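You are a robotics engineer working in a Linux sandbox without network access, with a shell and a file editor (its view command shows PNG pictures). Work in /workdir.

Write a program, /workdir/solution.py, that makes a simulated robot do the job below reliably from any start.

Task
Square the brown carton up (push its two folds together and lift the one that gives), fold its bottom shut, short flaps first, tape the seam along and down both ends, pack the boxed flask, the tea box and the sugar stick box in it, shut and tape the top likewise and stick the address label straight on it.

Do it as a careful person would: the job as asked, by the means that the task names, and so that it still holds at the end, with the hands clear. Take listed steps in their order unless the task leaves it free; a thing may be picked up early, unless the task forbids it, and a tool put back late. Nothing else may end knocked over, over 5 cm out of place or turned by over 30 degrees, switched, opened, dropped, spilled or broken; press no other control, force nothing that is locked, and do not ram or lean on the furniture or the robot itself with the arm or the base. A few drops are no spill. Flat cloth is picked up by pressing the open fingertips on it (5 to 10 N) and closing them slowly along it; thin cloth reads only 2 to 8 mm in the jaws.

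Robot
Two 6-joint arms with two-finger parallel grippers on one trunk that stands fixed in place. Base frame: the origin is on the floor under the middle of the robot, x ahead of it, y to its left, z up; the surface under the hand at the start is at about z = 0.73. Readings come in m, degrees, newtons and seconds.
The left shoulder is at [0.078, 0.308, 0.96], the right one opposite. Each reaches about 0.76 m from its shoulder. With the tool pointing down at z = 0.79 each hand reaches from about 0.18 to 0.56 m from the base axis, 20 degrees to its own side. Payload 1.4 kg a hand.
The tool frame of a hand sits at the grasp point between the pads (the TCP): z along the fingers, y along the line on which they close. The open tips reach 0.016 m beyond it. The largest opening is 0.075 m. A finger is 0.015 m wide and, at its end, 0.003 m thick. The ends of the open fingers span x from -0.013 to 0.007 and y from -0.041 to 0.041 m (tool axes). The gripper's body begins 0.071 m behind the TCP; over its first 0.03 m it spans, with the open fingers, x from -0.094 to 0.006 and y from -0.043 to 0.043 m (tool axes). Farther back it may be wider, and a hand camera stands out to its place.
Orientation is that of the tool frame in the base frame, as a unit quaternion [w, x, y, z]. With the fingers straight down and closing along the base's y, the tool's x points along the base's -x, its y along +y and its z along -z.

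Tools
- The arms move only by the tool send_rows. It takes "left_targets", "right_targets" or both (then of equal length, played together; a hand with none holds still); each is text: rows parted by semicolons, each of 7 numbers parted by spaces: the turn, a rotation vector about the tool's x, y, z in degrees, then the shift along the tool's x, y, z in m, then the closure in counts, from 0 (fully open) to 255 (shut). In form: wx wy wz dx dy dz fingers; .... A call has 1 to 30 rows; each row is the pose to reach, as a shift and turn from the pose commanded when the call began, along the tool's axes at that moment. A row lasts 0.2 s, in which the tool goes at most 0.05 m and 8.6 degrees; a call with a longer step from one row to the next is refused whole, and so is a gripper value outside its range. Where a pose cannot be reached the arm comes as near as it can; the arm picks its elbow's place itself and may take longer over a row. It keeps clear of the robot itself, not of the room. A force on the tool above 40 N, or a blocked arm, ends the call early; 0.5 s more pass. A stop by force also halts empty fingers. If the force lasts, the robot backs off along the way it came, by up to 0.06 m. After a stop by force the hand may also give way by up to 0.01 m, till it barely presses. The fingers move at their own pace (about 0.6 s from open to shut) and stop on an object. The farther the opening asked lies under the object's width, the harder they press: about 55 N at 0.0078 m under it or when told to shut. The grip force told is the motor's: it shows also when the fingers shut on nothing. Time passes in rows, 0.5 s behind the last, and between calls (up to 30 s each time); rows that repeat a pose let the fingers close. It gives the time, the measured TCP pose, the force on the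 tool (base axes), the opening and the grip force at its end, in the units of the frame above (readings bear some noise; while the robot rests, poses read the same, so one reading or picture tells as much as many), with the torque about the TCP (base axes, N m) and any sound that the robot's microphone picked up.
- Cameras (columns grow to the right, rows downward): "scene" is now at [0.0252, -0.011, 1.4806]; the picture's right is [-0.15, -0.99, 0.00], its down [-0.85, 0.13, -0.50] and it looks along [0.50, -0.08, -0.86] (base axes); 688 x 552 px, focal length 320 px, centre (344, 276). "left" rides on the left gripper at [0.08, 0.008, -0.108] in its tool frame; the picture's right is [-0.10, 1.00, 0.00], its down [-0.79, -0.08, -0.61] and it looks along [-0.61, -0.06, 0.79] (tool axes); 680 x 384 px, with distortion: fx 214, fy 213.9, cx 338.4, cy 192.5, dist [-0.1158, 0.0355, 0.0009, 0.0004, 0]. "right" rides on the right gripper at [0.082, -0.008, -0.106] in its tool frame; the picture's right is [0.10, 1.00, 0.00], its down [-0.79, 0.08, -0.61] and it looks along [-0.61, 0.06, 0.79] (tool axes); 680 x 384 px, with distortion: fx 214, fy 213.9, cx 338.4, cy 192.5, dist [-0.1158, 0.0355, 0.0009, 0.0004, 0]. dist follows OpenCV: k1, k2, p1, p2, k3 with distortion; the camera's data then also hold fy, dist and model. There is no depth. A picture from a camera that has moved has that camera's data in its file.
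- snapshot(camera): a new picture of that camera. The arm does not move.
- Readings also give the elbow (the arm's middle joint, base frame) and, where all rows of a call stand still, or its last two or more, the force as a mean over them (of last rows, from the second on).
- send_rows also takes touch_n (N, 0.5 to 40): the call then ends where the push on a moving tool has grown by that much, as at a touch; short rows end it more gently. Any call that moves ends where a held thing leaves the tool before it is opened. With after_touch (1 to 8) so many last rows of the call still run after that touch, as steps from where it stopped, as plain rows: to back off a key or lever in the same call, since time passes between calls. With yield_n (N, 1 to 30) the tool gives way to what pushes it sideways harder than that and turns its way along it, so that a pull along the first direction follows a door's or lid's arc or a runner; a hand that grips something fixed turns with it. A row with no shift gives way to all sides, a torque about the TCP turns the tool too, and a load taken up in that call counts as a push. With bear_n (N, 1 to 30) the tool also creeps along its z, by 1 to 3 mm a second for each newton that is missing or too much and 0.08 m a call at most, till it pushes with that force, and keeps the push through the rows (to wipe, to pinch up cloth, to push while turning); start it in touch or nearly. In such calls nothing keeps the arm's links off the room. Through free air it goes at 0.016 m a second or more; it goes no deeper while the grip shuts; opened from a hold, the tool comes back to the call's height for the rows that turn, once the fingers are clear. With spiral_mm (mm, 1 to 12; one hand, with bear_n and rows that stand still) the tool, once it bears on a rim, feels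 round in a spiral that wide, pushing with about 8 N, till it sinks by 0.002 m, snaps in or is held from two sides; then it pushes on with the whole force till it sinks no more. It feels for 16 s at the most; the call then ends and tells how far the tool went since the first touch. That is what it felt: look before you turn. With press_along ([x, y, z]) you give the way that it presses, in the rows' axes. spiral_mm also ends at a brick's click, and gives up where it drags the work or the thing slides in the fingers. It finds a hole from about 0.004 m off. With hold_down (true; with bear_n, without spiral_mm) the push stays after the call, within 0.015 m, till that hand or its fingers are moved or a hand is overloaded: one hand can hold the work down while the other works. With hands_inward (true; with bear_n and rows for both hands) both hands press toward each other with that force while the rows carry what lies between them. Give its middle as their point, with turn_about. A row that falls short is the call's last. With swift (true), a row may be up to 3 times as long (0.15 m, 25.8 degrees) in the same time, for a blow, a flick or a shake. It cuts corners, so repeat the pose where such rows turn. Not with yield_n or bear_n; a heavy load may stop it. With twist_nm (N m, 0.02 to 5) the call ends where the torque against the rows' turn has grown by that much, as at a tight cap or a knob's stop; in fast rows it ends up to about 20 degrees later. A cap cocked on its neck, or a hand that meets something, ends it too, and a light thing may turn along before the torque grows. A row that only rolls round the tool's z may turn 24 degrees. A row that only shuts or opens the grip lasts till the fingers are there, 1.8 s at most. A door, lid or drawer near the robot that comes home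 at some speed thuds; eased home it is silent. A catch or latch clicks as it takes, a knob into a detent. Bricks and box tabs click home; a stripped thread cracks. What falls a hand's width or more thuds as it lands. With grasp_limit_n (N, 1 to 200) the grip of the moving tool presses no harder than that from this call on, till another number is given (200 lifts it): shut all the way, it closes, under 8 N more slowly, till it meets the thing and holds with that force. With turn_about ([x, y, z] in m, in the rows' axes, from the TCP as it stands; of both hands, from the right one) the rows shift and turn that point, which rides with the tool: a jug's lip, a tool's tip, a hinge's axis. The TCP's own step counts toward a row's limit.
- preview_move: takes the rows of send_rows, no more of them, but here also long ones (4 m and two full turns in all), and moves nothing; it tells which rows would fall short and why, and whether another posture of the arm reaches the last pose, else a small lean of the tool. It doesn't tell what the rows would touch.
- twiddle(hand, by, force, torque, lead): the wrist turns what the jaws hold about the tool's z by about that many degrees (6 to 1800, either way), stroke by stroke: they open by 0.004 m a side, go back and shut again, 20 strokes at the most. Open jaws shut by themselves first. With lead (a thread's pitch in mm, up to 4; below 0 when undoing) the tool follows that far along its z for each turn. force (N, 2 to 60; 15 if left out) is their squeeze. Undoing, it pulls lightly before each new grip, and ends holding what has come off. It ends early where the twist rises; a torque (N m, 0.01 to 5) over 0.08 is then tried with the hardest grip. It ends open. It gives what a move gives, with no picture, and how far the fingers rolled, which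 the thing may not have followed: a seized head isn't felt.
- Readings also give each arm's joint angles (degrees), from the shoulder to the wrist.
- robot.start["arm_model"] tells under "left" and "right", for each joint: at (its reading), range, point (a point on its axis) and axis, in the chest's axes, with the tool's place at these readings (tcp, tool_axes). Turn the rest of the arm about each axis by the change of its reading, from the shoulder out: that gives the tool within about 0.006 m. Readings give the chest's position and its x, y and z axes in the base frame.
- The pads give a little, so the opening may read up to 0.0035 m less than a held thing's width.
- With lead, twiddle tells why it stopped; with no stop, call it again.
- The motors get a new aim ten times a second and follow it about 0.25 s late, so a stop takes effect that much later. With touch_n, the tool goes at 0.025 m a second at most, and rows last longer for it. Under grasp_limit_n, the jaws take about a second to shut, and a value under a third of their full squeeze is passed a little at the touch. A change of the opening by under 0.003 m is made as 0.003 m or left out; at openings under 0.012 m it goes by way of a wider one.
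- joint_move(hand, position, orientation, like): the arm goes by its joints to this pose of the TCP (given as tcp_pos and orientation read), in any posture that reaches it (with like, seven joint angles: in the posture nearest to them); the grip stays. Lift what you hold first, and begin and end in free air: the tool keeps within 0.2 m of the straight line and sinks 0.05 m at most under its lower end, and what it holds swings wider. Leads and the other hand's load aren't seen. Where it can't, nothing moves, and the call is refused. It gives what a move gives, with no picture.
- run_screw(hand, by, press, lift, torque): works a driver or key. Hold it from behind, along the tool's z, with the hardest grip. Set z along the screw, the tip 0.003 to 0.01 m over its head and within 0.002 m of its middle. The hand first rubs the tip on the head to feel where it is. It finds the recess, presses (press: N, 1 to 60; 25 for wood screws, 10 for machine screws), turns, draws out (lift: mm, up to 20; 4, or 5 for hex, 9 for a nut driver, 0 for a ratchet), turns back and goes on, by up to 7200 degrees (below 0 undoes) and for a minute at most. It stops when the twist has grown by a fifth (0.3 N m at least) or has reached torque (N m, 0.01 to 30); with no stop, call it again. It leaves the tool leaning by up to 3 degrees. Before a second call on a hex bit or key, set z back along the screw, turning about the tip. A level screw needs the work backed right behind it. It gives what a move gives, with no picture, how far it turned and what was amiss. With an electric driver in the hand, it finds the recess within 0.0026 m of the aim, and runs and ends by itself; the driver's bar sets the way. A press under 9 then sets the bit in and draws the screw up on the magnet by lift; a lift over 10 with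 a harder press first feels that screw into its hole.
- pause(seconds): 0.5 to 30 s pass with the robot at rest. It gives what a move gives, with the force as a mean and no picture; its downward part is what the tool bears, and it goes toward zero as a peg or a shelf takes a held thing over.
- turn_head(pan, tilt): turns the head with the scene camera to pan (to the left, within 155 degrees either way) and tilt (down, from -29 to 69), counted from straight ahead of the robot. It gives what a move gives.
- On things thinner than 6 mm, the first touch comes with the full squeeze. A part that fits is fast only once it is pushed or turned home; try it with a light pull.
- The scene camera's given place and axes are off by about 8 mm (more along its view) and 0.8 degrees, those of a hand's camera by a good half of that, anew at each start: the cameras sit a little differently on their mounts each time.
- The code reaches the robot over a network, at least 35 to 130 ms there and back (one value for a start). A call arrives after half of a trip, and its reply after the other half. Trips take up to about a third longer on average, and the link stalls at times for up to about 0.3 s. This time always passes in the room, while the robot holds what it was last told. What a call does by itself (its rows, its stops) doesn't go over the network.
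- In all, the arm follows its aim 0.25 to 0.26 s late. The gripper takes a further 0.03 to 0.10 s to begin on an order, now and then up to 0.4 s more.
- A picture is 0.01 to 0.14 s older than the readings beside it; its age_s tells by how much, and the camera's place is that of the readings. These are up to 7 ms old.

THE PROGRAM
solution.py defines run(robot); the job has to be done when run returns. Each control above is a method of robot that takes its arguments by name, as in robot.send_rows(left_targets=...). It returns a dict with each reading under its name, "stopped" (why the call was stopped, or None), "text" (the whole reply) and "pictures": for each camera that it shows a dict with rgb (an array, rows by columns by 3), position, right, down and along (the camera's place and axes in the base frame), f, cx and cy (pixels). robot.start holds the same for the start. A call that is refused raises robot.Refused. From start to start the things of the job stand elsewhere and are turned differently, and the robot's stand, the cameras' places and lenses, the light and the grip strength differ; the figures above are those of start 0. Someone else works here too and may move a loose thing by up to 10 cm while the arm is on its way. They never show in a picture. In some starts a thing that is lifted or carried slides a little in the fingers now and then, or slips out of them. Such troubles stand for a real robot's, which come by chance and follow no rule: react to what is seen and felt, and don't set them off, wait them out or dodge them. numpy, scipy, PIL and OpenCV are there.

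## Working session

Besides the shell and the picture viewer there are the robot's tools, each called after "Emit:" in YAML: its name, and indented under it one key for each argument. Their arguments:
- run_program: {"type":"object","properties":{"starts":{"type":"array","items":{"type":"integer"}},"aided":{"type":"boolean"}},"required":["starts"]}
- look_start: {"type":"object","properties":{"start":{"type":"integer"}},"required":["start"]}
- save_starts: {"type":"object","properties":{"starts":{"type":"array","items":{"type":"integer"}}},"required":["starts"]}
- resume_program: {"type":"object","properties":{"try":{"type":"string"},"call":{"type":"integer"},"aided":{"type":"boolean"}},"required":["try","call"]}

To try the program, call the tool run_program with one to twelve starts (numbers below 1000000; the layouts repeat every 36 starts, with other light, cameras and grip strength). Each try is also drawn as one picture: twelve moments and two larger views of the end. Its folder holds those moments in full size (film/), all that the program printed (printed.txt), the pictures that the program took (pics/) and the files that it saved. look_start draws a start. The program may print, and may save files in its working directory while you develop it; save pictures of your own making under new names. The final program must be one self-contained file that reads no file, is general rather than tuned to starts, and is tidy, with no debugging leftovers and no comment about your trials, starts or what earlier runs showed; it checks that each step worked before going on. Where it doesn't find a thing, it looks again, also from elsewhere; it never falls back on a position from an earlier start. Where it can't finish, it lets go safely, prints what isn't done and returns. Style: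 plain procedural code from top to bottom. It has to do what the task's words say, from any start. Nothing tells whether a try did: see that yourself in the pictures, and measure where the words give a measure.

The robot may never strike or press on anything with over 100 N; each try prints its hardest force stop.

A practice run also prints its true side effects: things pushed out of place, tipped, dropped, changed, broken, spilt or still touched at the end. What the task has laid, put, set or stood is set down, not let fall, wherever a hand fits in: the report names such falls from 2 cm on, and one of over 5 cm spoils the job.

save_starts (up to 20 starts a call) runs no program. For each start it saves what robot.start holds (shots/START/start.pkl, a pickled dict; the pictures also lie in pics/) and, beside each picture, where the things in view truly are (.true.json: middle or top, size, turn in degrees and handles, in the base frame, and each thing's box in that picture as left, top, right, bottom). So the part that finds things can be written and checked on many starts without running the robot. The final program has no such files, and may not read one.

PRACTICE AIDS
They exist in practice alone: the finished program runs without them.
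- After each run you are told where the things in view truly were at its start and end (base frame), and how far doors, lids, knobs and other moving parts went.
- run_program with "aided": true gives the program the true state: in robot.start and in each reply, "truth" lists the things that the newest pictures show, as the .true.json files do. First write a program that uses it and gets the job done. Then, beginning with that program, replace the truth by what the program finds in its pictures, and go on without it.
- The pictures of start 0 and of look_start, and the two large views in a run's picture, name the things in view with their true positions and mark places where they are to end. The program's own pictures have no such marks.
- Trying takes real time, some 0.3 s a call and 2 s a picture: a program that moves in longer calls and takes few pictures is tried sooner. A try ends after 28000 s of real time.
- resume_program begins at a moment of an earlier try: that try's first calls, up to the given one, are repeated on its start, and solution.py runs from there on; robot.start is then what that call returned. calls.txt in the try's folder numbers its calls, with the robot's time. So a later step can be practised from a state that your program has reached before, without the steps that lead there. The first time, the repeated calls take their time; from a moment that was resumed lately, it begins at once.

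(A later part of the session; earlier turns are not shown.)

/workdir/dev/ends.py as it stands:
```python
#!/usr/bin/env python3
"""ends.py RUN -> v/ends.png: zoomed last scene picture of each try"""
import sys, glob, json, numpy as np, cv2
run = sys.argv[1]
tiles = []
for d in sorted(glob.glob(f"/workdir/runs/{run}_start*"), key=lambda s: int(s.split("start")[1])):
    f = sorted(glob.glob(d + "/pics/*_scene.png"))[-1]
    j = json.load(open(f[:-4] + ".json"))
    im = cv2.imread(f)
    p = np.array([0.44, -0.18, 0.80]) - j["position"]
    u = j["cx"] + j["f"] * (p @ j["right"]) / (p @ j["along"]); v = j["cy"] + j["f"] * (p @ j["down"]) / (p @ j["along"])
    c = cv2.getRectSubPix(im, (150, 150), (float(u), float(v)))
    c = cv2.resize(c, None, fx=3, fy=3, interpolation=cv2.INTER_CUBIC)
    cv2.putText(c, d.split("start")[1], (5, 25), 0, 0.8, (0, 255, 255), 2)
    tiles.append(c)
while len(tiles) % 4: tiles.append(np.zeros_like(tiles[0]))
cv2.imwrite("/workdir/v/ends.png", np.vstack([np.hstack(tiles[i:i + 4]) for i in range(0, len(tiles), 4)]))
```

View /workdir/v/ends.png

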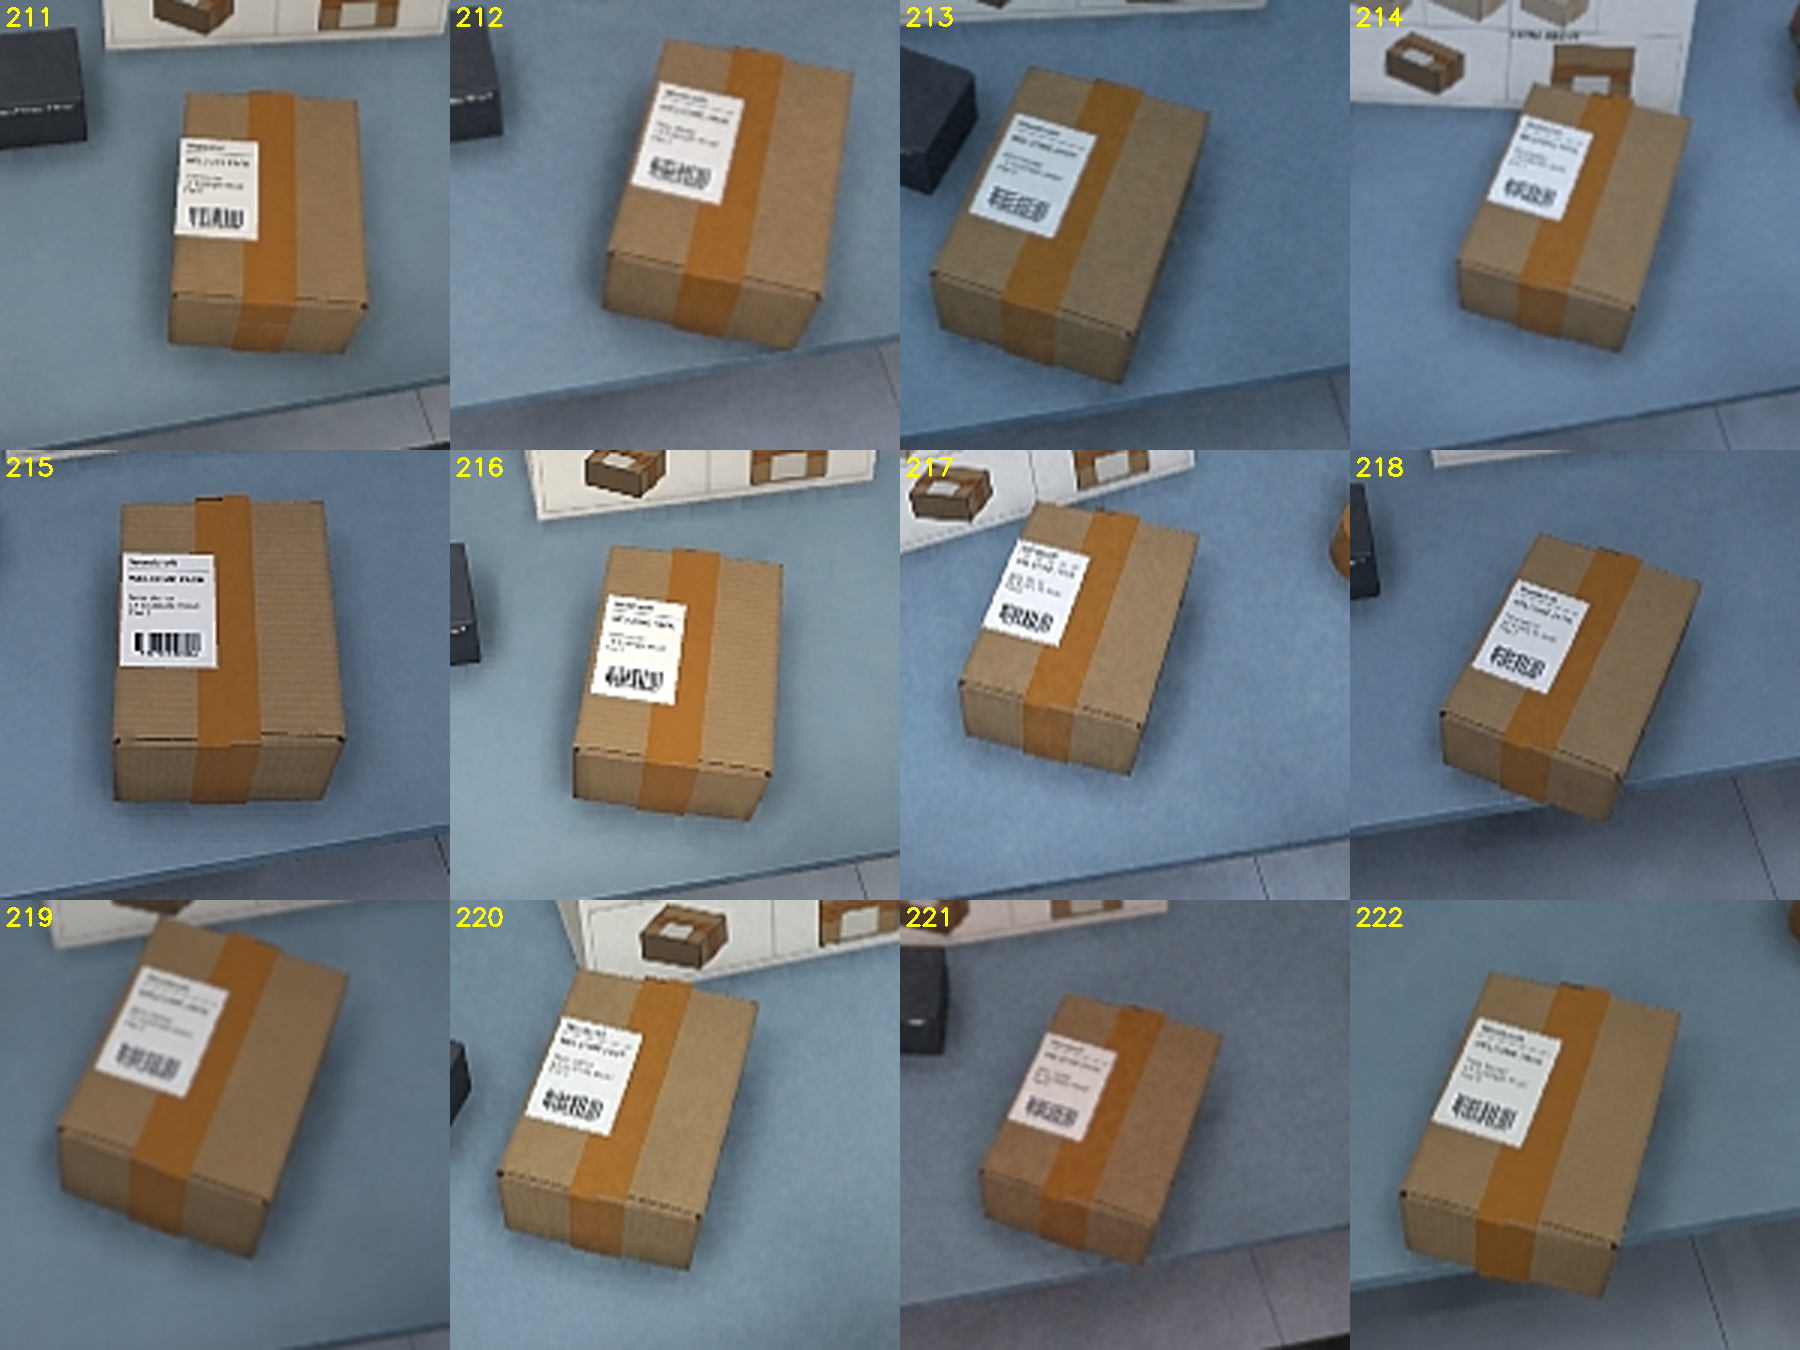

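View /workdir/v/tapes.png

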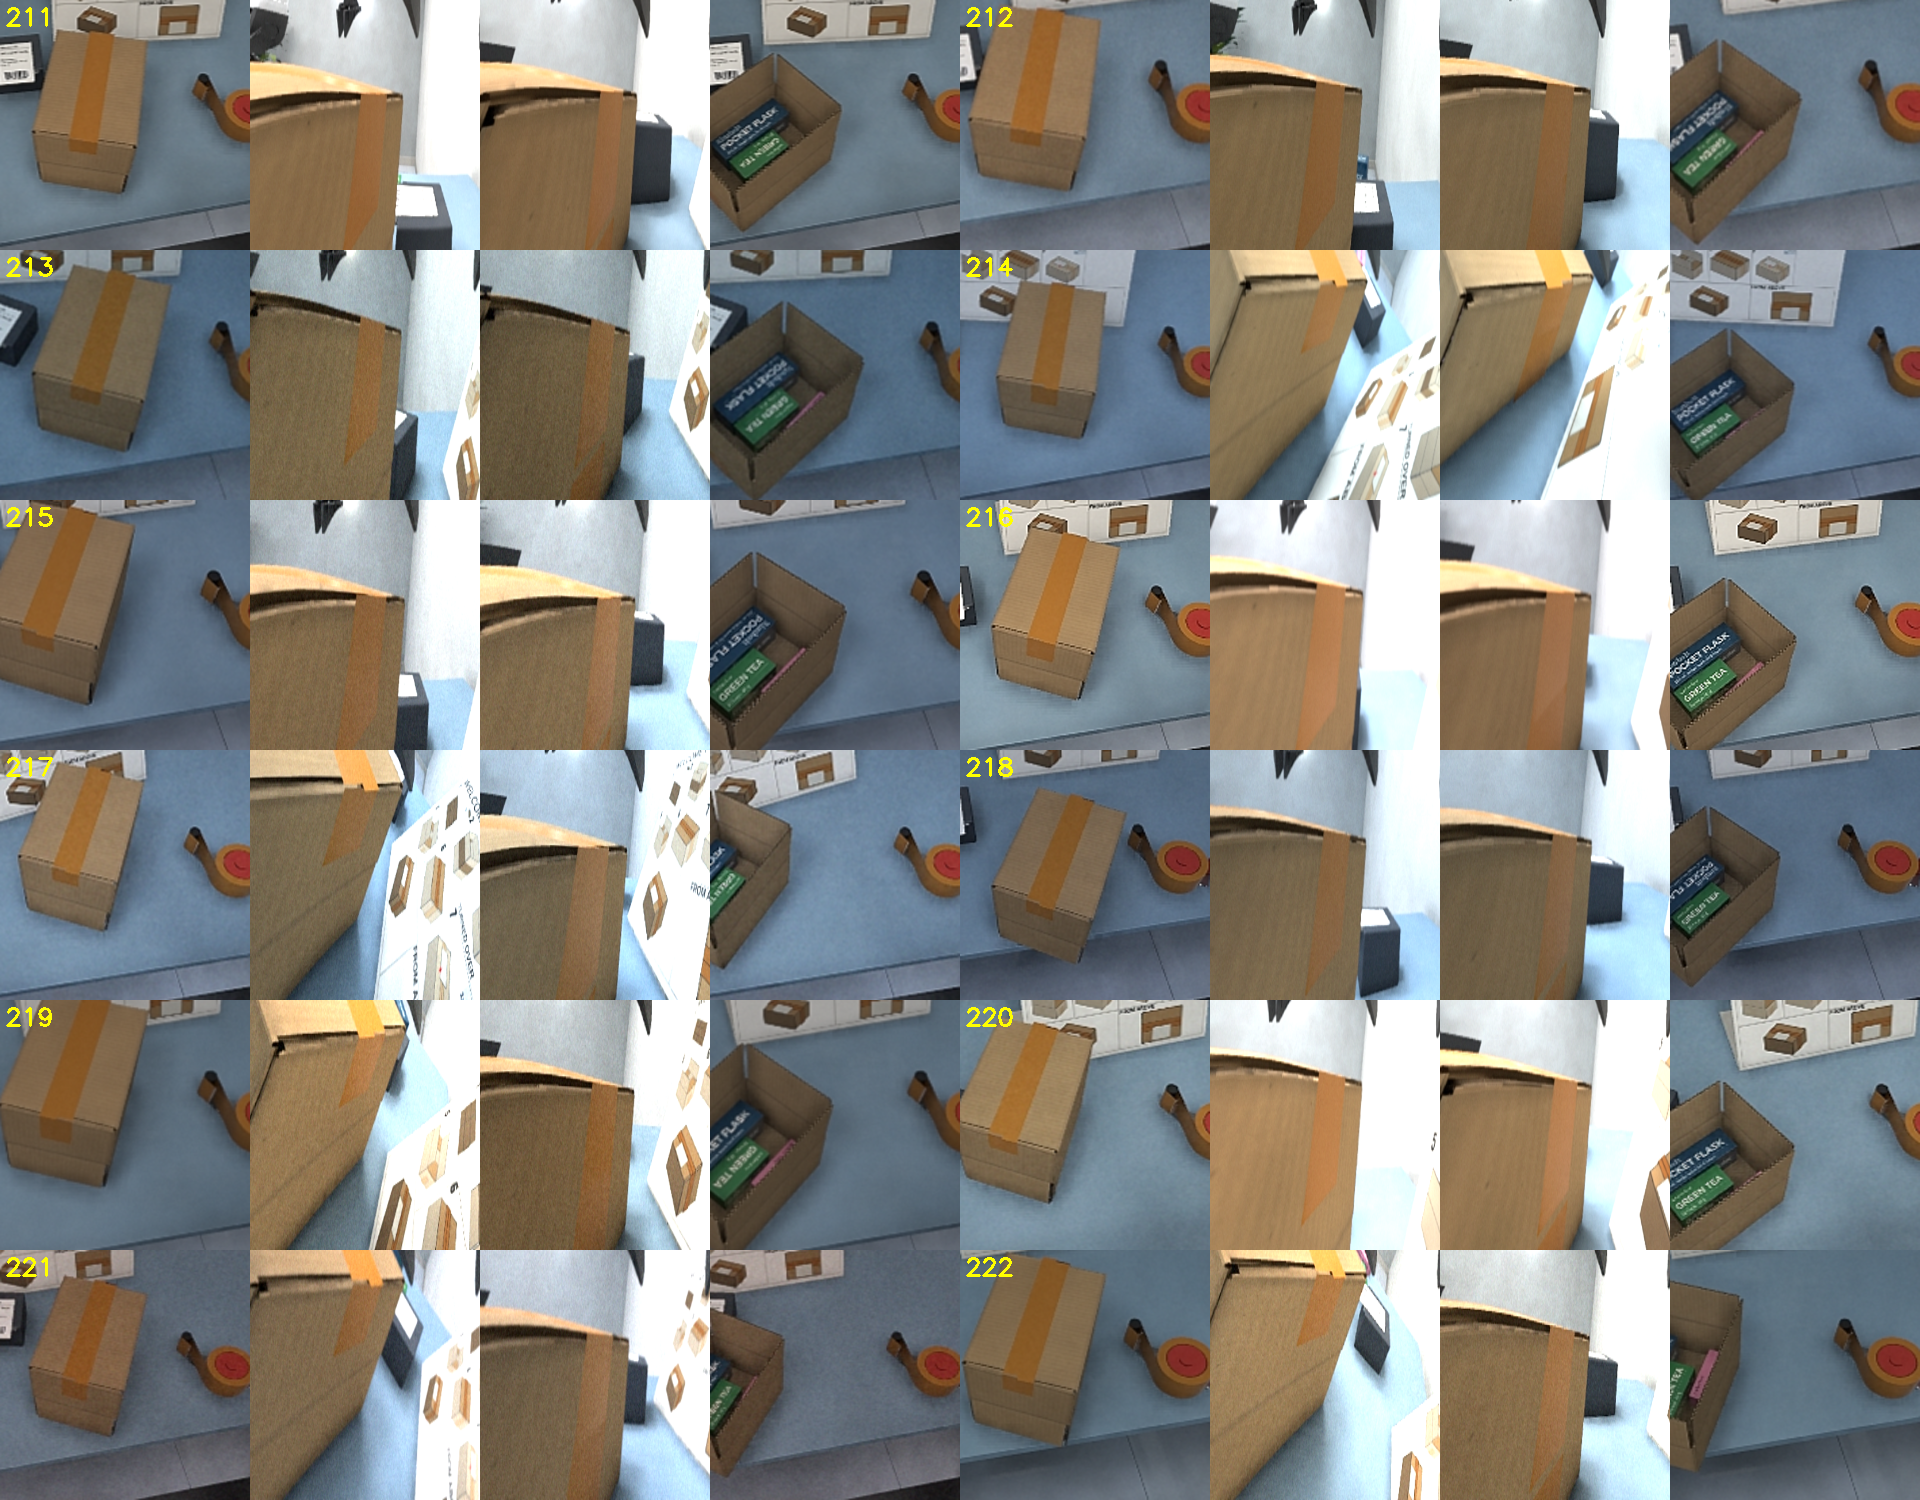

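Emit:
run_program:
  starts: [223,224,225,226,227,228,229,230,231,232,233,234]

```text
start 223: the program ran to its end; ended at 874 s after 468 calls; force stops 0; side effects: none; picture: runs/152_start223/film.png
truly, at the start (base frame, m): brown carton middle [0.433, -0.155, 0.732], turned -85.0 degrees; boxed flask middle [0.375, 0.236, 0.757], turned 98.0 degrees; brown carton inside top [0.388, -0.159, 0.818], turned -85.0 degrees; tea box middle [0.51, 0.205, 0.751], turned 96.0 degrees; sugar stick box middle [0.418, 0.051, 0.747], turned 24.0 degrees; address label middle [0.653, 0.177, 0.805], turned -79.0 degrees; brown carton front bottom flap middle [0.339, -0.163, 0.732], turned to 0.0 degrees (shut 90.0, open 0.0); brown carton left bottom flap middle [0.34, -0.128, 0.739], turned to 0.0 degrees (shut 90.0, open 0.0); brown carton left wall middle [0.429, -0.12, 0.739], turned to 2.0 degrees (shut 90.0, open 0.0); brown carton back bottom flap middle [0.354, -0.332, 0.742], turned to 0.0 degrees (shut 90.0, open 0.0); brown carton back wall middle [0.448, -0.324, 0.742], turned to 178.0 degrees (shut 90.0, open 0.0); brown carton left top flap middle [0.519, -0.111, 0.739], turned to 0.0 degrees (shut 90.0, open 0.0); brown carton front top flap middle [0.526, -0.146, 0.732], turned to 0.0 degrees (shut 90.0, open 0.0); brown carton back top flap middle [0.541, -0.315, 0.742], turned to 0.0 degrees (shut 90.0, open 0.0)
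truly, at the end (base frame, m): brown carton middle [0.42, -0.205, 0.782], turned 145.0 degrees; brown carton inside top [0.47, -0.134, 0.738], turned 145.0 degrees; sugar stick box middle [0.479, -0.207, 0.755], turned -30.0 degrees; address label middle [0.494, -0.1, 0.835], turned -125.0 degrees
truly, parts that move: brown carton front bottom flap turns from 90 (shut) to 0 (open) degrees: 0 at the start, -0.8 to 90.3 on the way, 90 at the end; brown carton left bottom flap turns from 90 (shut) to 0 (open) degrees: 0 at the start, -0.1 to 122.3 on the way, 89.7 at the end; brown carton left wall turns from 90 (shut) to 0 (open) degrees: 2 at the start, 2 to 107.2 on the way, 89.1 at the end; brown carton back bottom flap turns from 90 (shut) to 0 (open) degrees: 0 at the start, -7.4 to 90.3 on the way, 90 at the end; brown carton back wall turns from 90 (shut) to 0 (open) degrees: 178 at the start, 72.8 to 178 on the way, 90.9 at the end; brown carton left top flap turns from 90 (shut) to 0 (open) degrees: 0 at the start, -5.3 to 115 on the way, 90 at the end; brown carton front top flap turns from 90 (shut) to 0 (open) degrees: 0 at the start, -3.4 to 90.3 on the way, 90.2 at the end; brown carton back top flap turns from 90 (shut) to 0 (open) degrees: 0 at the start, -1.7 to 90.3 on the way, 90.2 at the end
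Trying to pack the sugar: the sugar was moved.
The carton is packed, taped and labelled.

start 224: the program ran to its end; ended at 897 s after 484 calls; force stops 0; side effects: none; picture: runs/152_start224/film.png
truly, at the start (base frame, m): boxed flask middle [0.422, 0.148, 0.757], turned -92.0 degrees; brown carton inside top [0.445, -0.114, 0.818], turned -80.0 degrees; tea box middle [0.525, 0.305, 0.751], turned 108.0 degrees; sugar stick box middle [0.528, 0.119, 0.747], turned -13.0 degrees; address label middle [0.652, 0.206, 0.805], turned -85.0 degrees; brown carton left bottom flap middle [0.395, -0.087, 0.739], turned to 0.0 degrees (shut 90.0, open 0.0); brown carton front bottom flap middle [0.397, -0.122, 0.732], turned to 0.0 degrees (shut 90.0, open 0.0); brown carton left wall middle [0.483, -0.072, 0.739], turned to 2.0 degrees (shut 90.0, open 0.0); brown carton back bottom flap middle [0.425, -0.29, 0.742], turned to 0.0 degrees (shut 90.0, open 0.0); brown carton left top flap middle [0.572, -0.057, 0.739], turned to 0.0 degrees (shut 90.0, open 0.0); brown carton back wall middle [0.517, -0.274, 0.742], turned to 178.0 degrees (shut 90.0, open 0.0); brown carton back top flap middle [0.61, -0.259, 0.742], turned to 0.0 degrees (shut 90.0, open 0.0)
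truly, at the end (base frame, m): brown carton middle [0.445, -0.24, 0.782], turned 147.0 degrees; brown carton inside top [0.492, -0.167, 0.738], turned 147.0 degrees; sugar stick box middle [0.508, -0.24, 0.755], turned -31.0 degrees; address label middle [0.511, -0.127, 0.835], turned -122.0 degrees
truly, parts that move: brown carton left bottom flap turns from 90 (shut) to 0 (open) degrees: 0 at the start, -0.9 to 118.6 on the way, 89.8 at the end; brown carton front bottom flap turns from 90 (shut) to 0 (open) degrees: 0 at the start, 0 to 90.3 on the way, 90 at the end; brown carton left wall turns from 90 (shut) to 0 (open) degrees: 2 at the start, 2 to 105.6 on the way, 87.7 at the end; brown carton back bottom flap turns from 90 (shut) to 0 (open) degrees: 0 at the start, -8.6 to 90.3 on the way, 90 at the end; brown carton left top flap turns from 90 (shut) to 0 (open) degrees: 0 at the start, -3.7 to 113.6 on the way, 90 at the end; brown carton back wall turns from 90 (shut) to 0 (open) degrees: 178 at the start, 74.4 to 178 on the way, 92.3 at the end; brown carton back top flap turns from 90 (shut) to 0 (open) degrees: 0 at the start, -1.3 to 90.3 on the way, 90.2 at the end; brown carton front top flap turns from 90 (shut) to 0 (open) degrees: 0 at the start, -3.7 to 90.3 on the way, 90.2 at the end
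The carton is packed, taped and labelled.

start 225: the program ran to its end; ended at 1042 s after 571 calls; force stops 0; side effects: none; picture: runs/152_start225/film.png
truly, at the start (base frame, m): boxed flask middle [0.378, 0.195, 0.757], turned -90.0 degrees; brown carton inside top [0.487, -0.056, 0.818], turned -95.0 degrees; tea box middle [0.504, 0.3, 0.751], turned 173.0 degrees; sugar stick box middle [0.498, 0.122, 0.747], turned 0.0 degrees; address label middle [0.613, 0.21, 0.805], turned -90.0 degrees; brown carton front bottom flap middle [0.438, -0.051, 0.732], turned to 0.0 degrees (shut 90.0, open 0.0); brown carton left bottom flap middle [0.445, -0.016, 0.739], turned to 0.0 degrees (shut 90.0, open 0.0); brown carton back bottom flap middle [0.422, -0.22, 0.742], turned to 0.0 degrees (shut 90.0, open 0.0); brown carton left wall middle [0.535, -0.025, 0.739], turned to 2.0 degrees (shut 90.0, open 0.0); brown carton back wall middle [0.515, -0.229, 0.742], turned to 178.0 degrees (shut 90.0, open 0.0); brown carton left top flap middle [0.624, -0.033, 0.739], turned to 0.0 degrees (shut 90.0, open 0.0)
truly, at the end (base frame, m): brown carton middle [0.438, -0.234, 0.782], turned 149.0 degrees; brown carton inside top [0.482, -0.16, 0.738], turned 149.0 degrees; sugar stick box middle [0.497, -0.23, 0.755], turned -31.0 degrees; address label middle [0.509, -0.121, 0.835], turned -121.0 degrees; red tape gun middle [0.541, -0.501, 0.759], turned 10.0 degrees
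truly, parts that move: brown carton front bottom flap turns from 90 (shut) to 0 (open) degrees: 0 at the start, -1.4 to 90.3 on the way, 90 at the end; brown carton left bottom flap turns from 90 (shut) to 0 (open) degrees: 0 at the start, -0.2 to 121.6 on the way, 89.8 at the end; brown carton back bottom flap turns from 90 (shut) to 0 (open) degrees: 0 at the start, -6.7 to 90.3 on the way, 90 at the end; brown carton left wall turns from 90 (shut) to 0 (open) degrees: 2 at the start, 2 to 107.3 on the way, 87.7 at the end; brown carton back wall turns from 90 (shut) to 0 (open) degrees: 178 at the start, 72.7 to 178 on the way, 92.3 at the end; brown carton left top flap turns from 90 (shut) to 0 (open) degrees: 0 at the start, -4.1 to 115.1 on the way, 90 at the end; brown carton front top flap turns from 90 (shut) to 0 (open) degrees: 0 at the start, -0.9 to 90.3 on the way, 90.2 at the end; brown carton back top flap turns from 90 (shut) to 0 (open) degrees: 0 at the start, -1.6 to 90.3 on the way, 90.2 at the end
Starting the strip: stopped in row 7 (right hand): the held thing left the tool; the commanded pose is now the measured one.
Trying to pack the tea: the tea was moved.
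Trying to stick the label on: the label isn't alone in the jaws.
The carton is packed, taped and labelled.

start 226: the program ran to its end; ended at 1004 s after 511 calls; force stops 0; side effects: none; picture: runs/152_start226/film.png
truly, at the start (base frame, m): brown carton middle [0.296, -0.214, 0.732], turned -83.0 degrees; boxed flask middle [0.263, 0.082, 0.757], turned -78.0 degrees; brown carton inside top [0.252, -0.219, 0.818], turned -83.0 degrees; tea box middle [0.392, 0.043, 0.751], turned -12.0 degrees; sugar stick box middle [0.541, -0.094, 0.747], turned 30.0 degrees; address label middle [0.539, 0.059, 0.805], turned -86.0 degrees; brown carton left wall middle [0.292, -0.179, 0.739], turned to 2.0 degrees (shut 90.0, open 0.0); brown carton front bottom flap middle [0.203, -0.225, 0.732], turned to 0.0 degrees (shut 90.0, open 0.0); brown carton back wall middle [0.316, -0.382, 0.742], turned to 178.0 degrees (shut 90.0, open 0.0); brown carton left bottom flap middle [0.203, -0.189, 0.739], turned to 0.0 degrees (shut 90.0, open 0.0); brown carton front top flap middle [0.389, -0.203, 0.732], turned to 0.0 degrees (shut 90.0, open 0.0); brown carton left top flap middle [0.381, -0.168, 0.739], turned to 0.0 degrees (shut 90.0, open 0.0); brown carton back bottom flap middle [0.223, -0.393, 0.742], turned to 0.0 degrees (shut 90.0, open 0.0); brown carton back top flap middle [0.409, -0.372, 0.742], turned to 0.0 degrees (shut 90.0, open 0.0); label feeder middle [0.565, 0.061, 0.767], turned -86.0 degrees
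truly, at the end (base frame, m): brown carton middle [0.411, -0.29, 0.782], turned 151.0 degrees; sugar stick box middle [0.469, -0.282, 0.755], turned 151.0 degrees; address label middle [0.474, -0.172, 0.835], turned -120.0 degrees; brown carton front top flap middle [0.432, -0.252, 0.833], turned to 90.2 degrees (shut 90.0, open 0.0); red tape gun middle [0.504, -0.672, 0.759], turned -5.0 degrees
truly, parts that move: brown carton left wall turns from 90 (shut) to 0 (open) degrees: 2 at the start, 2 to 102.8 on the way, 87.7 at the end; brown carton front bottom flap turns from 90 (shut) to 0 (open) degrees: 0 at the start, -0.6 to 90.3 on the way, 90 at the end; brown carton back wall turns from 90 (shut) to 0 (open) degrees: 178 at the start, 77.2 to 178 on the way, 92.3 at the end; brown carton left bottom flap turns from 90 (shut) to 0 (open) degrees: 0 at the start, -0.6 to 138.7 on the way, 89.8 at the end; brown carton front top flap turns from 90 (shut) to 0 (open) degrees: 0 at the start, -2.1 to 90.3 on the way, 90.2 at the end; brown carton left top flap turns from 90 (shut) to 0 (open) degrees: 0 at the start, -2.6 to 115 on the way, 89.9 at the end; brown carton back bottom flap turns from 90 (shut) to 0 (open) degrees: 0 at the start, -6.5 to 90.3 on the way, 90 at the end; brown carton back top flap turns from 90 (shut) to 0 (open) degrees: 0 at the start, -1.2 to 90.3 on the way, 90.2 at the end
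The carton is packed, taped and labelled.

start 227: the program ran to its end; ended at 915 s after 477 calls; force stops 0; side effects: none; picture: runs/152_start227/film.png
truly, at the start (base frame, m): boxed flask middle [0.258, 0.119, 0.757], turned -94.0 degrees; brown carton inside top [0.381, -0.093, 0.818], turned -95.0 degrees; tea box middle [0.413, 0.252, 0.751], turned -170.0 degrees; sugar stick box middle [0.381, 0.102, 0.747], turned -4.0 degrees; address label middle [0.55, 0.119, 0.805], turned -78.0 degrees; brown carton front bottom flap middle [0.332, -0.088, 0.732], turned to 0.0 degrees (shut 90.0, open 0.0); brown carton left bottom flap middle [0.339, -0.054, 0.739], turned to 0.0 degrees (shut 90.0, open 0.0); brown carton back bottom flap middle [0.316, -0.258, 0.742], turned to 0.0 degrees (shut 90.0, open 0.0); brown carton left wall middle [0.428, -0.062, 0.739], turned to 2.0 degrees (shut 90.0, open 0.0); brown carton back wall middle [0.409, -0.266, 0.742], turned to 178.0 degrees (shut 90.0, open 0.0); label feeder middle [0.575, 0.124, 0.767], turned -78.0 degrees; brown carton front top flap middle [0.518, -0.106, 0.732], turned to 0.0 degrees (shut 90.0, open 0.0); brown carton left top flap middle [0.518, -0.071, 0.739], turned to 0.0 degrees (shut 90.0, open 0.0); brown carton back top flap middle [0.503, -0.275, 0.742], turned to 0.0 degrees (shut 90.0, open 0.0)
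truly, at the end (base frame, m): brown carton middle [0.399, -0.256, 0.782], turned 149.0 degrees; brown carton inside top [0.443, -0.181, 0.738], turned 149.0 degrees; sugar stick box middle [0.467, -0.26, 0.755], turned -33.0 degrees; address label middle [0.462, -0.14, 0.835], turned -121.0 degrees; red tape gun middle [0.527, -0.567, 0.759], turned 9.0 degrees; brown carton front top flap middle [0.421, -0.219, 0.833], turned to 90.2 degrees (shut 90.0, open 0.0)
truly, parts that move: brown carton front bottom flap turns from 90 (shut) to 0 (open) degrees: 0 at the start, -3.7 to 90.3 on the way, 90 at the end; brown carton left bottom flap turns from 90 (shut) to 0 (open) degrees: 0 at the start, 0 to 117.8 on the way, 89.7 at the end; brown carton back bottom flap turns from 90 (shut) to 0 (open) degrees: 0 at the start, -8.4 to 90.3 on the way, 90 at the end; brown carton left wall turns from 90 (shut) to 0 (open) degrees: 2 at the start, 2 to 105.4 on the way, 87.7 at the end; brown carton back wall turns from 90 (shut) to 0 (open) degrees: 178 at the start, 74.6 to 178 on the way, 92.3 at the end; brown carton front top flap turns from 90 (shut) to 0 (open) degrees: 0 at the start, -2.4 to 90.3 on the way, 90.2 at the end; brown carton left top flap turns from 90 (shut) to 0 (open) degrees: 0 at the start, -4 to 115.1 on the way, 90 at the end; brown carton back top flap turns from 90 (shut) to 0 (open) degrees: 0 at the start, -1.1 to 90.3 on the way, 90.2 at the end
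The carton is packed, taped and labelled.

start 228: the program ran to its end; ended at 957 s after 530 calls; force stops 0; side effects: none; picture: runs/152_start228/film.png
truly, at the start (base frame, m): brown carton middle [0.479, -0.23, 0.732], turned -71.0 degrees; boxed flask middle [0.332, 0.095, 0.757], turned -86.0 degrees; brown carton inside top [0.437, -0.244, 0.818], turned -71.0 degrees; tea box middle [0.459, 0.054, 0.751], turned 18.0 degrees; sugar stick box middle [0.479, 0.201, 0.747], turned -163.0 degrees; address label middle [0.635, -0.009, 0.805], turned -86.0 degrees; brown carton left bottom flap middle [0.382, -0.226, 0.739], turned to 0.0 degrees (shut 90.0, open 0.0); brown carton front bottom flap middle [0.39, -0.261, 0.732], turned to 0.0 degrees (shut 90.0, open 0.0); brown carton left wall middle [0.467, -0.196, 0.739], turned to 2.0 degrees (shut 90.0, open 0.0); brown carton back bottom flap middle [0.447, -0.421, 0.742], turned to 0.0 degrees (shut 90.0, open 0.0); brown carton left top flap middle [0.552, -0.167, 0.739], turned to 0.0 degrees (shut 90.0, open 0.0); brown carton front top flap middle [0.567, -0.198, 0.732], turned to 0.0 degrees (shut 90.0, open 0.0); brown carton back wall middle [0.535, -0.39, 0.742], turned to 178.0 degrees (shut 90.0, open 0.0); brown carton back top flap middle [0.624, -0.359, 0.742], turned to 0.0 degrees (shut 90.0, open 0.0); label feeder middle [0.661, -0.007, 0.767], turned -86.0 degrees
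truly, at the end (base frame, m): brown carton middle [0.456, -0.337, 0.782], turned 164.0 degrees; sugar stick box middle [0.526, -0.325, 0.755], turned 165.0 degrees; address label middle [0.488, -0.209, 0.835], turned -107.0 degrees; brown carton front top flap middle [0.468, -0.295, 0.833], turned to 90.2 degrees (shut 90.0, open 0.0); brown carton right top flap middle [0.404, -0.232, 0.829], turned to 89.9 degrees (shut 90.0, open 0.0); brown carton right wall middle [0.363, -0.22, 0.782], turned to 90.1 degrees (shut 90.0, open 0.0)
truly, parts that move: brown carton left bottom flap turns from 90 (shut) to 0 (open) degrees: 0 at the start, 0 to 135.6 on the way, 89.8 at the end; brown carton front bottom flap turns from 90 (shut) to 0 (open) degrees: 0 at the start, -0.8 to 90.3 on the way, 90 at the end; brown carton left wall turns from 90 (shut) to 0 (open) degrees: 2 at the start, 2 to 135 on the way, 90.1 at the end; brown carton back bottom flap turns from 90 (shut) to 0 (open) degrees: 0 at the start, -7.3 to 90.3 on the way, 90 at the end; brown carton left top flap turns from 90 (shut) to 0 (open) degrees: 0 at the start, -4.5 to 113.3 on the way, 90 at the end; brown carton front top flap turns from 90 (shut) to 0 (open) degrees: 0 at the start, -3 to 90.3 on the way, 90.2 at the end; brown carton back wall turns from 90 (shut) to 0 (open) degrees: 178 at the start, 45 to 178 on the way, 89.9 at the end; brown carton back top flap turns from 90 (shut) to 0 (open) degrees: 0 at the start, -2.2 to 90.3 on the way, 90.2 at the end
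Trying to square the carton: the fingers don't get down beside the tea.
The carton is packed, taped and labelled.

start 229: the program ran to its end; ended at 993 s after 549 calls; force stops 0; side effects: none; picture: runs/152_start229/film.png
truly, at the start (base frame, m): brown carton middle [0.48, -0.224, 0.732], turned -93.0 degrees; boxed flask middle [0.266, 0.058, 0.757], turned 96.0 degrees; brown carton inside top [0.436, -0.222, 0.818], turned -93.0 degrees; tea box middle [0.403, 0.119, 0.751], turned 27.0 degrees; sugar stick box middle [0.395, -0.005, 0.747], turned -134.0 degrees; address label middle [0.513, 0.06, 0.805], turned -90.0 degrees; brown carton left bottom flap middle [0.392, -0.185, 0.739], turned to 0.0 degrees (shut 90.0, open 0.0); brown carton front bottom flap middle [0.387, -0.22, 0.732], turned to 0.0 degrees (shut 90.0, open 0.0); brown carton left wall middle [0.482, -0.189, 0.739], turned to 2.0 degrees (shut 90.0, open 0.0); brown carton back bottom flap middle [0.379, -0.389, 0.742], turned to 0.0 degrees (shut 90.0, open 0.0); brown carton back wall middle [0.473, -0.394, 0.742], turned to 178.0 degrees (shut 90.0, open 0.0); brown carton left top flap middle [0.572, -0.193, 0.739], turned to 0.0 degrees (shut 90.0, open 0.0); label feeder middle [0.539, 0.06, 0.767], turned -90.0 degrees
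truly, at the end (base frame, m): brown carton middle [0.395, -0.273, 0.782], turned 151.0 degrees; sugar stick box middle [0.461, -0.275, 0.755], turned 148.0 degrees; address label middle [0.463, -0.16, 0.835], turned -121.0 degrees; red tape gun middle [0.438, -0.645, 0.759], turned 10.0 degrees; brown carton front top flap middle [0.416, -0.235, 0.833], turned to 90.2 degrees (shut 90.0, open 0.0)
truly, parts that move: brown carton left bottom flap turns from 90 (shut) to 0 (open) degrees: 0 at the start, 0 to 117.6 on the way, 89.7 at the end; brown carton front bottom flap turns from 90 (shut) to 0 (open) degrees: 0 at the start, -0.6 to 90.3 on the way, 90 at the end; brown carton left wall turns from 90 (shut) to 0 (open) degrees: 2 at the start, 2 to 102.8 on the way, 91.6 at the end; brown carton back bottom flap turns from 90 (shut) to 0 (open) degrees: 0 at the start, -6.6 to 90.3 on the way, 90 at the end; brown carton back wall turns from 90 (shut) to 0 (open) degrees: 178 at the start, 77.2 to 178 on the way, 88.4 at the end; brown carton left top flap turns from 90 (shut) to 0 (open) degrees: 0 at the start, -4.6 to 115 on the way, 89.9 at the end; brown carton front top flap turns from 90 (shut) to 0 (open) degrees: 0 at the start, -3.1 to 90.3 on the way, 90.2 at the end; brown carton back top flap turns from 90 (shut) to 0 (open) degrees: 0 at the start, -1.5 to 90.3 on the way, 90.2 at the end
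Trying to stand it bottom up: stopped in row 6 (left hand): the held thing left the tool; the commanded pose is now the measured one.
The carton is packed, taped and labelled.

start 230: the program ran to its end; ended at 952 s after 512 calls; force stops 0; side effects: none; picture: runs/152_start230/film.png
truly, at the start (base frame, m): boxed flask middle [0.309, 0.176, 0.757], turned -90.0 degrees; brown carton inside top [0.396, -0.087, 0.818], turned -105.0 degrees; tea box middle [0.41, 0.232, 0.751], turned -85.0 degrees; sugar stick box middle [0.568, 0.097, 0.747], turned 5.0 degrees; address label middle [0.618, 0.211, 0.805], turned -91.0 degrees; brown carton left bottom flap middle [0.361, -0.041, 0.739], turned to 0.0 degrees (shut 90.0, open 0.0); brown carton front bottom flap middle [0.348, -0.074, 0.732], turned to 0.0 degrees (shut 90.0, open 0.0); brown carton left wall middle [0.448, -0.064, 0.739], turned to 2.0 degrees (shut 90.0, open 0.0); brown carton back bottom flap middle [0.304, -0.238, 0.742], turned to 0.0 degrees (shut 90.0, open 0.0); brown carton back wall middle [0.395, -0.262, 0.742], turned to 178.0 degrees (shut 90.0, open 0.0); brown carton left top flap middle [0.535, -0.088, 0.739], turned to 0.0 degrees (shut 90.0, open 0.0); brown carton front top flap middle [0.53, -0.123, 0.732], turned to 0.0 degrees (shut 90.0, open 0.0); brown carton back top flap middle [0.485, -0.287, 0.742], turned to 0.0 degrees (shut 90.0, open 0.0); label feeder middle [0.644, 0.211, 0.767], turned -91.0 degrees
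truly, at the end (base frame, m): brown carton middle [0.458, -0.203, 0.782], turned 149.0 degrees; brown carton inside top [0.502, -0.128, 0.738], turned 149.0 degrees; sugar stick box middle [0.52, -0.197, 0.755], turned -31.0 degrees; address label middle [0.524, -0.088, 0.835], turned -122.0 degrees
truly, parts that move: brown carton left bottom flap turns from 90 (shut) to 0 (open) degrees: 0 at the start, -0.1 to 107.6 on the way, 89.8 at the end; brown carton front bottom flap turns from 90 (shut) to 0 (open) degrees: 0 at the start, -1.5 to 90.3 on the way, 90 at the end; brown carton left wall turns from 90 (shut) to 0 (open) degrees: 2 at the start, 2 to 108.5 on the way, 87.7 at the end; brown carton back bottom flap turns from 90 (shut) to 0 (open) degrees: 0 at the start, -8.9 to 90.3 on the way, 90 at the end; brown carton back wall turns from 90 (shut) to 0 (open) degrees: 178 at the start, 71.5 to 178 on the way, 92.3 at the end; brown carton left top flap turns from 90 (shut) to 0 (open) degrees: 0 at the start, -4.1 to 115.2 on the way, 89.9 at the end; brown carton front top flap turns from 90 (shut) to 0 (open) degrees: 0 at the start, -3.2 to 90.3 on the way, 90.2 at the end; brown carton back top flap turns from 90 (shut) to 0 (open) degrees: 0 at the start, -1.4 to 90.3 on the way, 90.2 at the end
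Trying to square the carton: the sugar isn't in the jaws.
The carton is packed, taped and labelled.

start 231: the program ran to its end; ended at 914 s after 502 calls; force stops 0; side effects: none; picture: runs/152_start231/film.png
truly, at the start (base frame, m): brown carton middle [0.449, -0.279, 0.732], turned -81.0 degrees; boxed flask middle [0.358, 0.031, 0.757], turned -94.0 degrees; brown carton inside top [0.405, -0.286, 0.818], turned -81.0 degrees; tea box middle [0.484, 0.11, 0.751], turned -26.0 degrees; sugar stick box middle [0.523, -0.069, 0.747], turned 8.0 degrees; address label middle [0.62, 0.083, 0.805], turned -96.0 degrees; brown carton left bottom flap middle [0.355, -0.258, 0.739], turned to 0.0 degrees (shut 90.0, open 0.0); brown carton front bottom flap middle [0.357, -0.293, 0.732], turned to 0.0 degrees (shut 90.0, open 0.0); brown carton left wall middle [0.444, -0.244, 0.739], turned to 2.0 degrees (shut 90.0, open 0.0); brown carton left top flap middle [0.533, -0.231, 0.739], turned to 0.0 degrees (shut 90.0, open 0.0); brown carton front top flap middle [0.542, -0.265, 0.732], turned to 0.0 degrees (shut 90.0, open 0.0); brown carton back bottom flap middle [0.382, -0.461, 0.742], turned to 0.0 degrees (shut 90.0, open 0.0); brown carton back wall middle [0.475, -0.447, 0.742], turned to 178.0 degrees (shut 90.0, open 0.0); brown carton back top flap middle [0.568, -0.433, 0.742], turned to 0.0 degrees (shut 90.0, open 0.0)
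truly, at the end (base frame, m): brown carton middle [0.418, -0.236, 0.782], turned 152.0 degrees; brown carton inside top [0.459, -0.16, 0.738], turned 152.0 degrees; sugar stick box middle [0.479, -0.232, 0.755], turned -28.0 degrees; address label middle [0.475, -0.122, 0.835], turned -118.0 degrees
truly, parts that move: brown carton left bottom flap turns from 90 (shut) to 0 (open) degrees: 0 at the start, 0 to 117.8 on the way, 89.8 at the end; brown carton front bottom flap turns from 90 (shut) to 0 (open) degrees: 0 at the start, -1.5 to 90.3 on the way, 90 at the end; brown carton left wall turns from 90 (shut) to 0 (open) degrees: 2 at the start, 2 to 103.3 on the way, 87.7 at the end; brown carton left top flap turns from 90 (shut) to 0 (open) degrees: 0 at the start, -2.3 to 114.3 on the way, 90 at the end; brown carton front top flap turns from 90 (shut) to 0 (open) degrees: 0 at the start, -2.7 to 90.3 on the way, 90.2 at the end; brown carton back bottom flap turns from 90 (shut) to 0 (open) degrees: 0 at the start, -7.4 to 90.3 on the way, 90 at the end; brown carton back wall turns from 90 (shut) to 0 (open) degrees: 178 at the start, 76.7 to 178 on the way, 92.3 at the end; brown carton back top flap turns from 90 (shut) to 0 (open) degrees: 0 at the start, -1.6 to 90.3 on the way, 90.2 at the end
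The carton is packed, taped and labelled.

start 232: the program ran to its end; ended at 1015 s after 545 calls; force stops 0; side effects: none; picture: runs/152_start232/film.png
truly, at the start (base frame, m): boxed flask middle [0.318, 0.051, 0.757], turned 84.0 degrees; brown carton inside top [0.452, -0.183, 0.818], turned -103.0 degrees; tea box middle [0.459, 0.156, 0.751], turned -5.0 degrees; sugar stick box middle [0.444, -0.003, 0.747], turned -9.0 degrees; address label middle [0.609, 0.086, 0.805], turned -102.0 degrees; brown carton left bottom flap middle [0.415, -0.139, 0.739], turned to 0.0 degrees (shut 90.0, open 0.0); brown carton front bottom flap middle [0.404, -0.172, 0.732], turned to 0.0 degrees (shut 90.0, open 0.0); brown carton back bottom flap middle [0.366, -0.338, 0.742], turned to 0.0 degrees (shut 90.0, open 0.0); brown carton left wall middle [0.503, -0.159, 0.739], turned to 2.0 degrees (shut 90.0, open 0.0); label feeder middle [0.635, 0.081, 0.767], turned -102.0 degrees; brown carton back wall middle [0.458, -0.359, 0.742], turned to 178.0 degrees (shut 90.0, open 0.0); brown carton left top flap middle [0.591, -0.178, 0.739], turned to 0.0 degrees (shut 90.0, open 0.0); brown carton back top flap middle [0.549, -0.379, 0.742], turned to 0.0 degrees (shut 90.0, open 0.0)
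truly, at the end (base frame, m): brown carton middle [0.441, -0.246, 0.782], turned 151.0 degrees; brown carton inside top [0.484, -0.171, 0.738], turned 151.0 degrees; sugar stick box middle [0.507, -0.248, 0.755], turned -29.0 degrees; address label middle [0.506, -0.13, 0.835], turned -120.0 degrees; red tape gun middle [0.531, -0.605, 0.759], turned -14.0 degrees
truly, parts that move: brown carton left bottom flap turns from 90 (shut) to 0 (open) degrees: 0 at the start, 0 to 134.5 on the way, 89.8 at the end; brown carton front bottom flap turns from 90 (shut) to 0 (open) degrees: 0 at the start, -1.8 to 90.3 on the way, 90 at the end; brown carton back bottom flap turns from 90 (shut) to 0 (open) degrees: 0 at the start, -7.9 to 90.3 on the way, 90 at the end; brown carton left wall turns from 90 (shut) to 0 (open) degrees: 2 at the start, 2 to 107.3 on the way, 87.7 at the end; brown carton back wall turns from 90 (shut) to 0 (open) degrees: 178 at the start, 72.7 to 178 on the way, 92.3 at the end; brown carton left top flap turns from 90 (shut) to 0 (open) degrees: 0 at the start, -3.7 to 115.2 on the way, 90 at the end; brown carton back top flap turns from 90 (shut) to 0 (open) degrees: 0 at the start, -1.4 to 90.3 on the way, 90.2 at the end; brown carton front top flap turns from 90 (shut) to 0 (open) degrees: 0 at the start, -1.7 to 90.3 on the way, 90.2 at the end
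Trying to shut and tape the bottom: a short flap doesn't go down.
Trying to put the gun back: stopped in row 7 (right hand): the held thing left the tool; the commanded pose is now the measured one.
Trying to put the gun back: the gun doesn't get down to the table.
The carton is packed, taped and labelled.

start 233: the program ran to its end; ended at 893 s after 492 calls; force stops 0; side effects: none; picture: runs/152_start233/film.png
truly, at the start (base frame, m): boxed flask middle [0.378, 0.095, 0.757], turned -90.0 degrees; brown carton inside top [0.443, -0.165, 0.818], turned -90.0 degrees; tea box middle [0.502, 0.211, 0.751], turned -57.0 degrees; sugar stick box middle [0.532, 0.002, 0.747], turned 166.0 degrees; address label middle [0.613, 0.11, 0.805], turned -90.0 degrees; brown carton left bottom flap middle [0.398, -0.13, 0.739], turned to 0.0 degrees (shut 90.0, open 0.0); brown carton front bottom flap middle [0.394, -0.165, 0.732], turned to 0.0 degrees (shut 90.0, open 0.0); brown carton left wall middle [0.488, -0.13, 0.739], turned to 2.0 degrees (shut 90.0, open 0.0); brown carton back bottom flap middle [0.394, -0.335, 0.742], turned to 0.0 degrees (shut 90.0, open 0.0); brown carton back wall middle [0.488, -0.335, 0.742], turned to 178.0 degrees (shut 90.0, open 0.0); brown carton left top flap middle [0.578, -0.13, 0.739], turned to 0.0 degrees (shut 90.0, open 0.0); label feeder middle [0.639, 0.11, 0.767], turned -90.0 degrees; brown carton back top flap middle [0.582, -0.335, 0.742], turned to 0.0 degrees (shut 90.0, open 0.0)
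truly, at the end (base frame, m): brown carton middle [0.453, -0.248, 0.782], turned 148.0 degrees; sugar stick box middle [0.51, -0.241, 0.755], turned 148.0 degrees; address label middle [0.517, -0.137, 0.835], turned -123.0 degrees; red tape gun middle [0.544, -0.601, 0.759], turned 10.0 degrees
truly, parts that move: brown carton left bottom flap turns from 90 (shut) to 0 (open) degrees: 0 at the start, -0.4 to 121 on the way, 89.8 at the end; brown carton front bottom flap turns from 90 (shut) to 0 (open) degrees: 0 at the start, -1.3 to 90.3 on the way, 90 at the end; brown carton left wall turns from 90 (shut) to 0 (open) degrees: 2 at the start, 2 to 103.2 on the way, 87.7 at the end; brown carton back bottom flap turns from 90 (shut) to 0 (open) degrees: 0 at the start, -7.8 to 90.3 on the way, 90 at the end; brown carton back wall turns from 90 (shut) to 0 (open) degrees: 178 at the start, 76.8 to 178 on the way, 92.3 at the end; brown carton left top flap turns from 90 (shut) to 0 (open) degrees: 0 at the start, -3.6 to 115.1 on the way, 90 at the end; brown carton back top flap turns from 90 (shut) to 0 (open) degrees: 0 at the start, -2.4 to 90.3 on the way, 90.2 at the end; brown carton front top flap turns from 90 (shut) to 0 (open) degrees: 0 at the start, -1.8 to 90.3 on the way, 90.2 at the end
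Trying to pack the sugar: the sugar was moved.
The carton is packed, taped and labelled.

start 234: the program ran to its end; ended at 963 s after 501 calls; force stops 0; side effects: none; picture: runs/152_start234/film.png
truly, at the start (base frame, m): brown carton middle [0.487, -0.173, 0.732], turned -73.0 degrees; boxed flask middle [0.385, 0.124, 0.757], turned -87.0 degrees; brown carton inside top [0.444, -0.186, 0.818], turned -73.0 degrees; tea box middle [0.515, 0.17, 0.751], turned 89.0 degrees; sugar stick box middle [0.508, 0.028, 0.747], turned 25.0 degrees; address label middle [0.677, 0.02, 0.805], turned -88.0 degrees; brown carton left bottom flap middle [0.39, -0.166, 0.739], turned to 0.0 degrees (shut 90.0, open 0.0); brown carton front bottom flap middle [0.397, -0.201, 0.732], turned to 0.0 degrees (shut 90.0, open 0.0); brown carton left wall middle [0.476, -0.14, 0.739], turned to 2.0 degrees (shut 90.0, open 0.0); brown carton back bottom flap middle [0.446, -0.363, 0.742], turned to 0.0 degrees (shut 90.0, open 0.0); brown carton left top flap middle [0.562, -0.114, 0.739], turned to 0.0 degrees (shut 90.0, open 0.0); brown carton back wall middle [0.536, -0.336, 0.742], turned to 178.0 degrees (shut 90.0, open 0.0); brown carton front top flap middle [0.576, -0.146, 0.732], turned to 0.0 degrees (shut 90.0, open 0.0); brown carton back top flap middle [0.626, -0.309, 0.742], turned to 0.0 degrees (shut 90.0, open 0.0)
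truly, at the end (base frame, m): brown carton middle [0.428, -0.289, 0.782], turned 163.0 degrees; sugar stick box middle [0.484, -0.272, 0.755], turned -13.0 degrees; address label middle [0.462, -0.159, 0.835], turned -109.0 degrees; brown carton front top flap middle [0.441, -0.248, 0.833], turned to 90.2 degrees (shut 90.0, open 0.0)
truly, parts that move: brown carton left bottom flap turns from 90 (shut) to 0 (open) degrees: 0 at the start, 0 to 121.3 on the way, 89.8 at the end; brown carton front bottom flap turns from 90 (shut) to 0 (open) degrees: 0 at the start, -1.5 to 90.3 on the way, 90 at the end; brown carton left wall turns from 90 (shut) to 0 (open) degrees: 2 at the start, 2 to 106.2 on the way, 89.6 at the end; brown carton back bottom flap turns from 90 (shut) to 0 (open) degrees: 0 at the start, -7.7 to 90.3 on the way, 90 at the end; brown carton left top flap turns from 90 (shut) to 0 (open) degrees: 0 at the start, -2.5 to 114.4 on the way, 90 at the end; brown carton back wall turns from 90 (shut) to 0 (open) degrees: 178 at the start, 73.8 to 178 on the way, 90.4 at the end; brown carton front top flap turns from 90 (shut) to 0 (open) degrees: 0 at the start, -2.6 to 90.3 on the way, 90.2 at the end; brown carton back top flap turns from 90 (shut) to 0 (open) degrees: 0 at the start, -1.4 to 90.3 on the way, 90.2 at the end
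The carton is packed, taped and labelled.
```

```bash
cd /workdir && python3 dev/ends.py 152; python3 dev/tapes.py 152; python3 dev/gunback.py 152
```

```text
223 [241, 452]
224 [264, 471]
225 [300, 524]
226 [284, 488]
227 [246, 457]
228 [302, 505]
229 [325, 527]
230 [292, 497]
231 [274, 478]
232 [297, 500]
233 [265, 473]
234 [269, 474]
223 gun off by 5 mm, 1 deg
224 gun off by 33 mm, -15 deg
225 gun off by 2 mm, 0 deg
226 gun off by 6 mm, 0 deg
227 gun off by 3 mm, 0 deg
228 gun off by 2 mm, 0 deg
229 gun off by 6 mm, 1 deg
230 gun off by 1 mm, -1 deg
231 gun off by 29 mm, -0 deg
232 gun off by 7 mm, 0 deg
233 gun off by 3 mm, -0 deg
234 gun off by 6 mm, 0 deg
```

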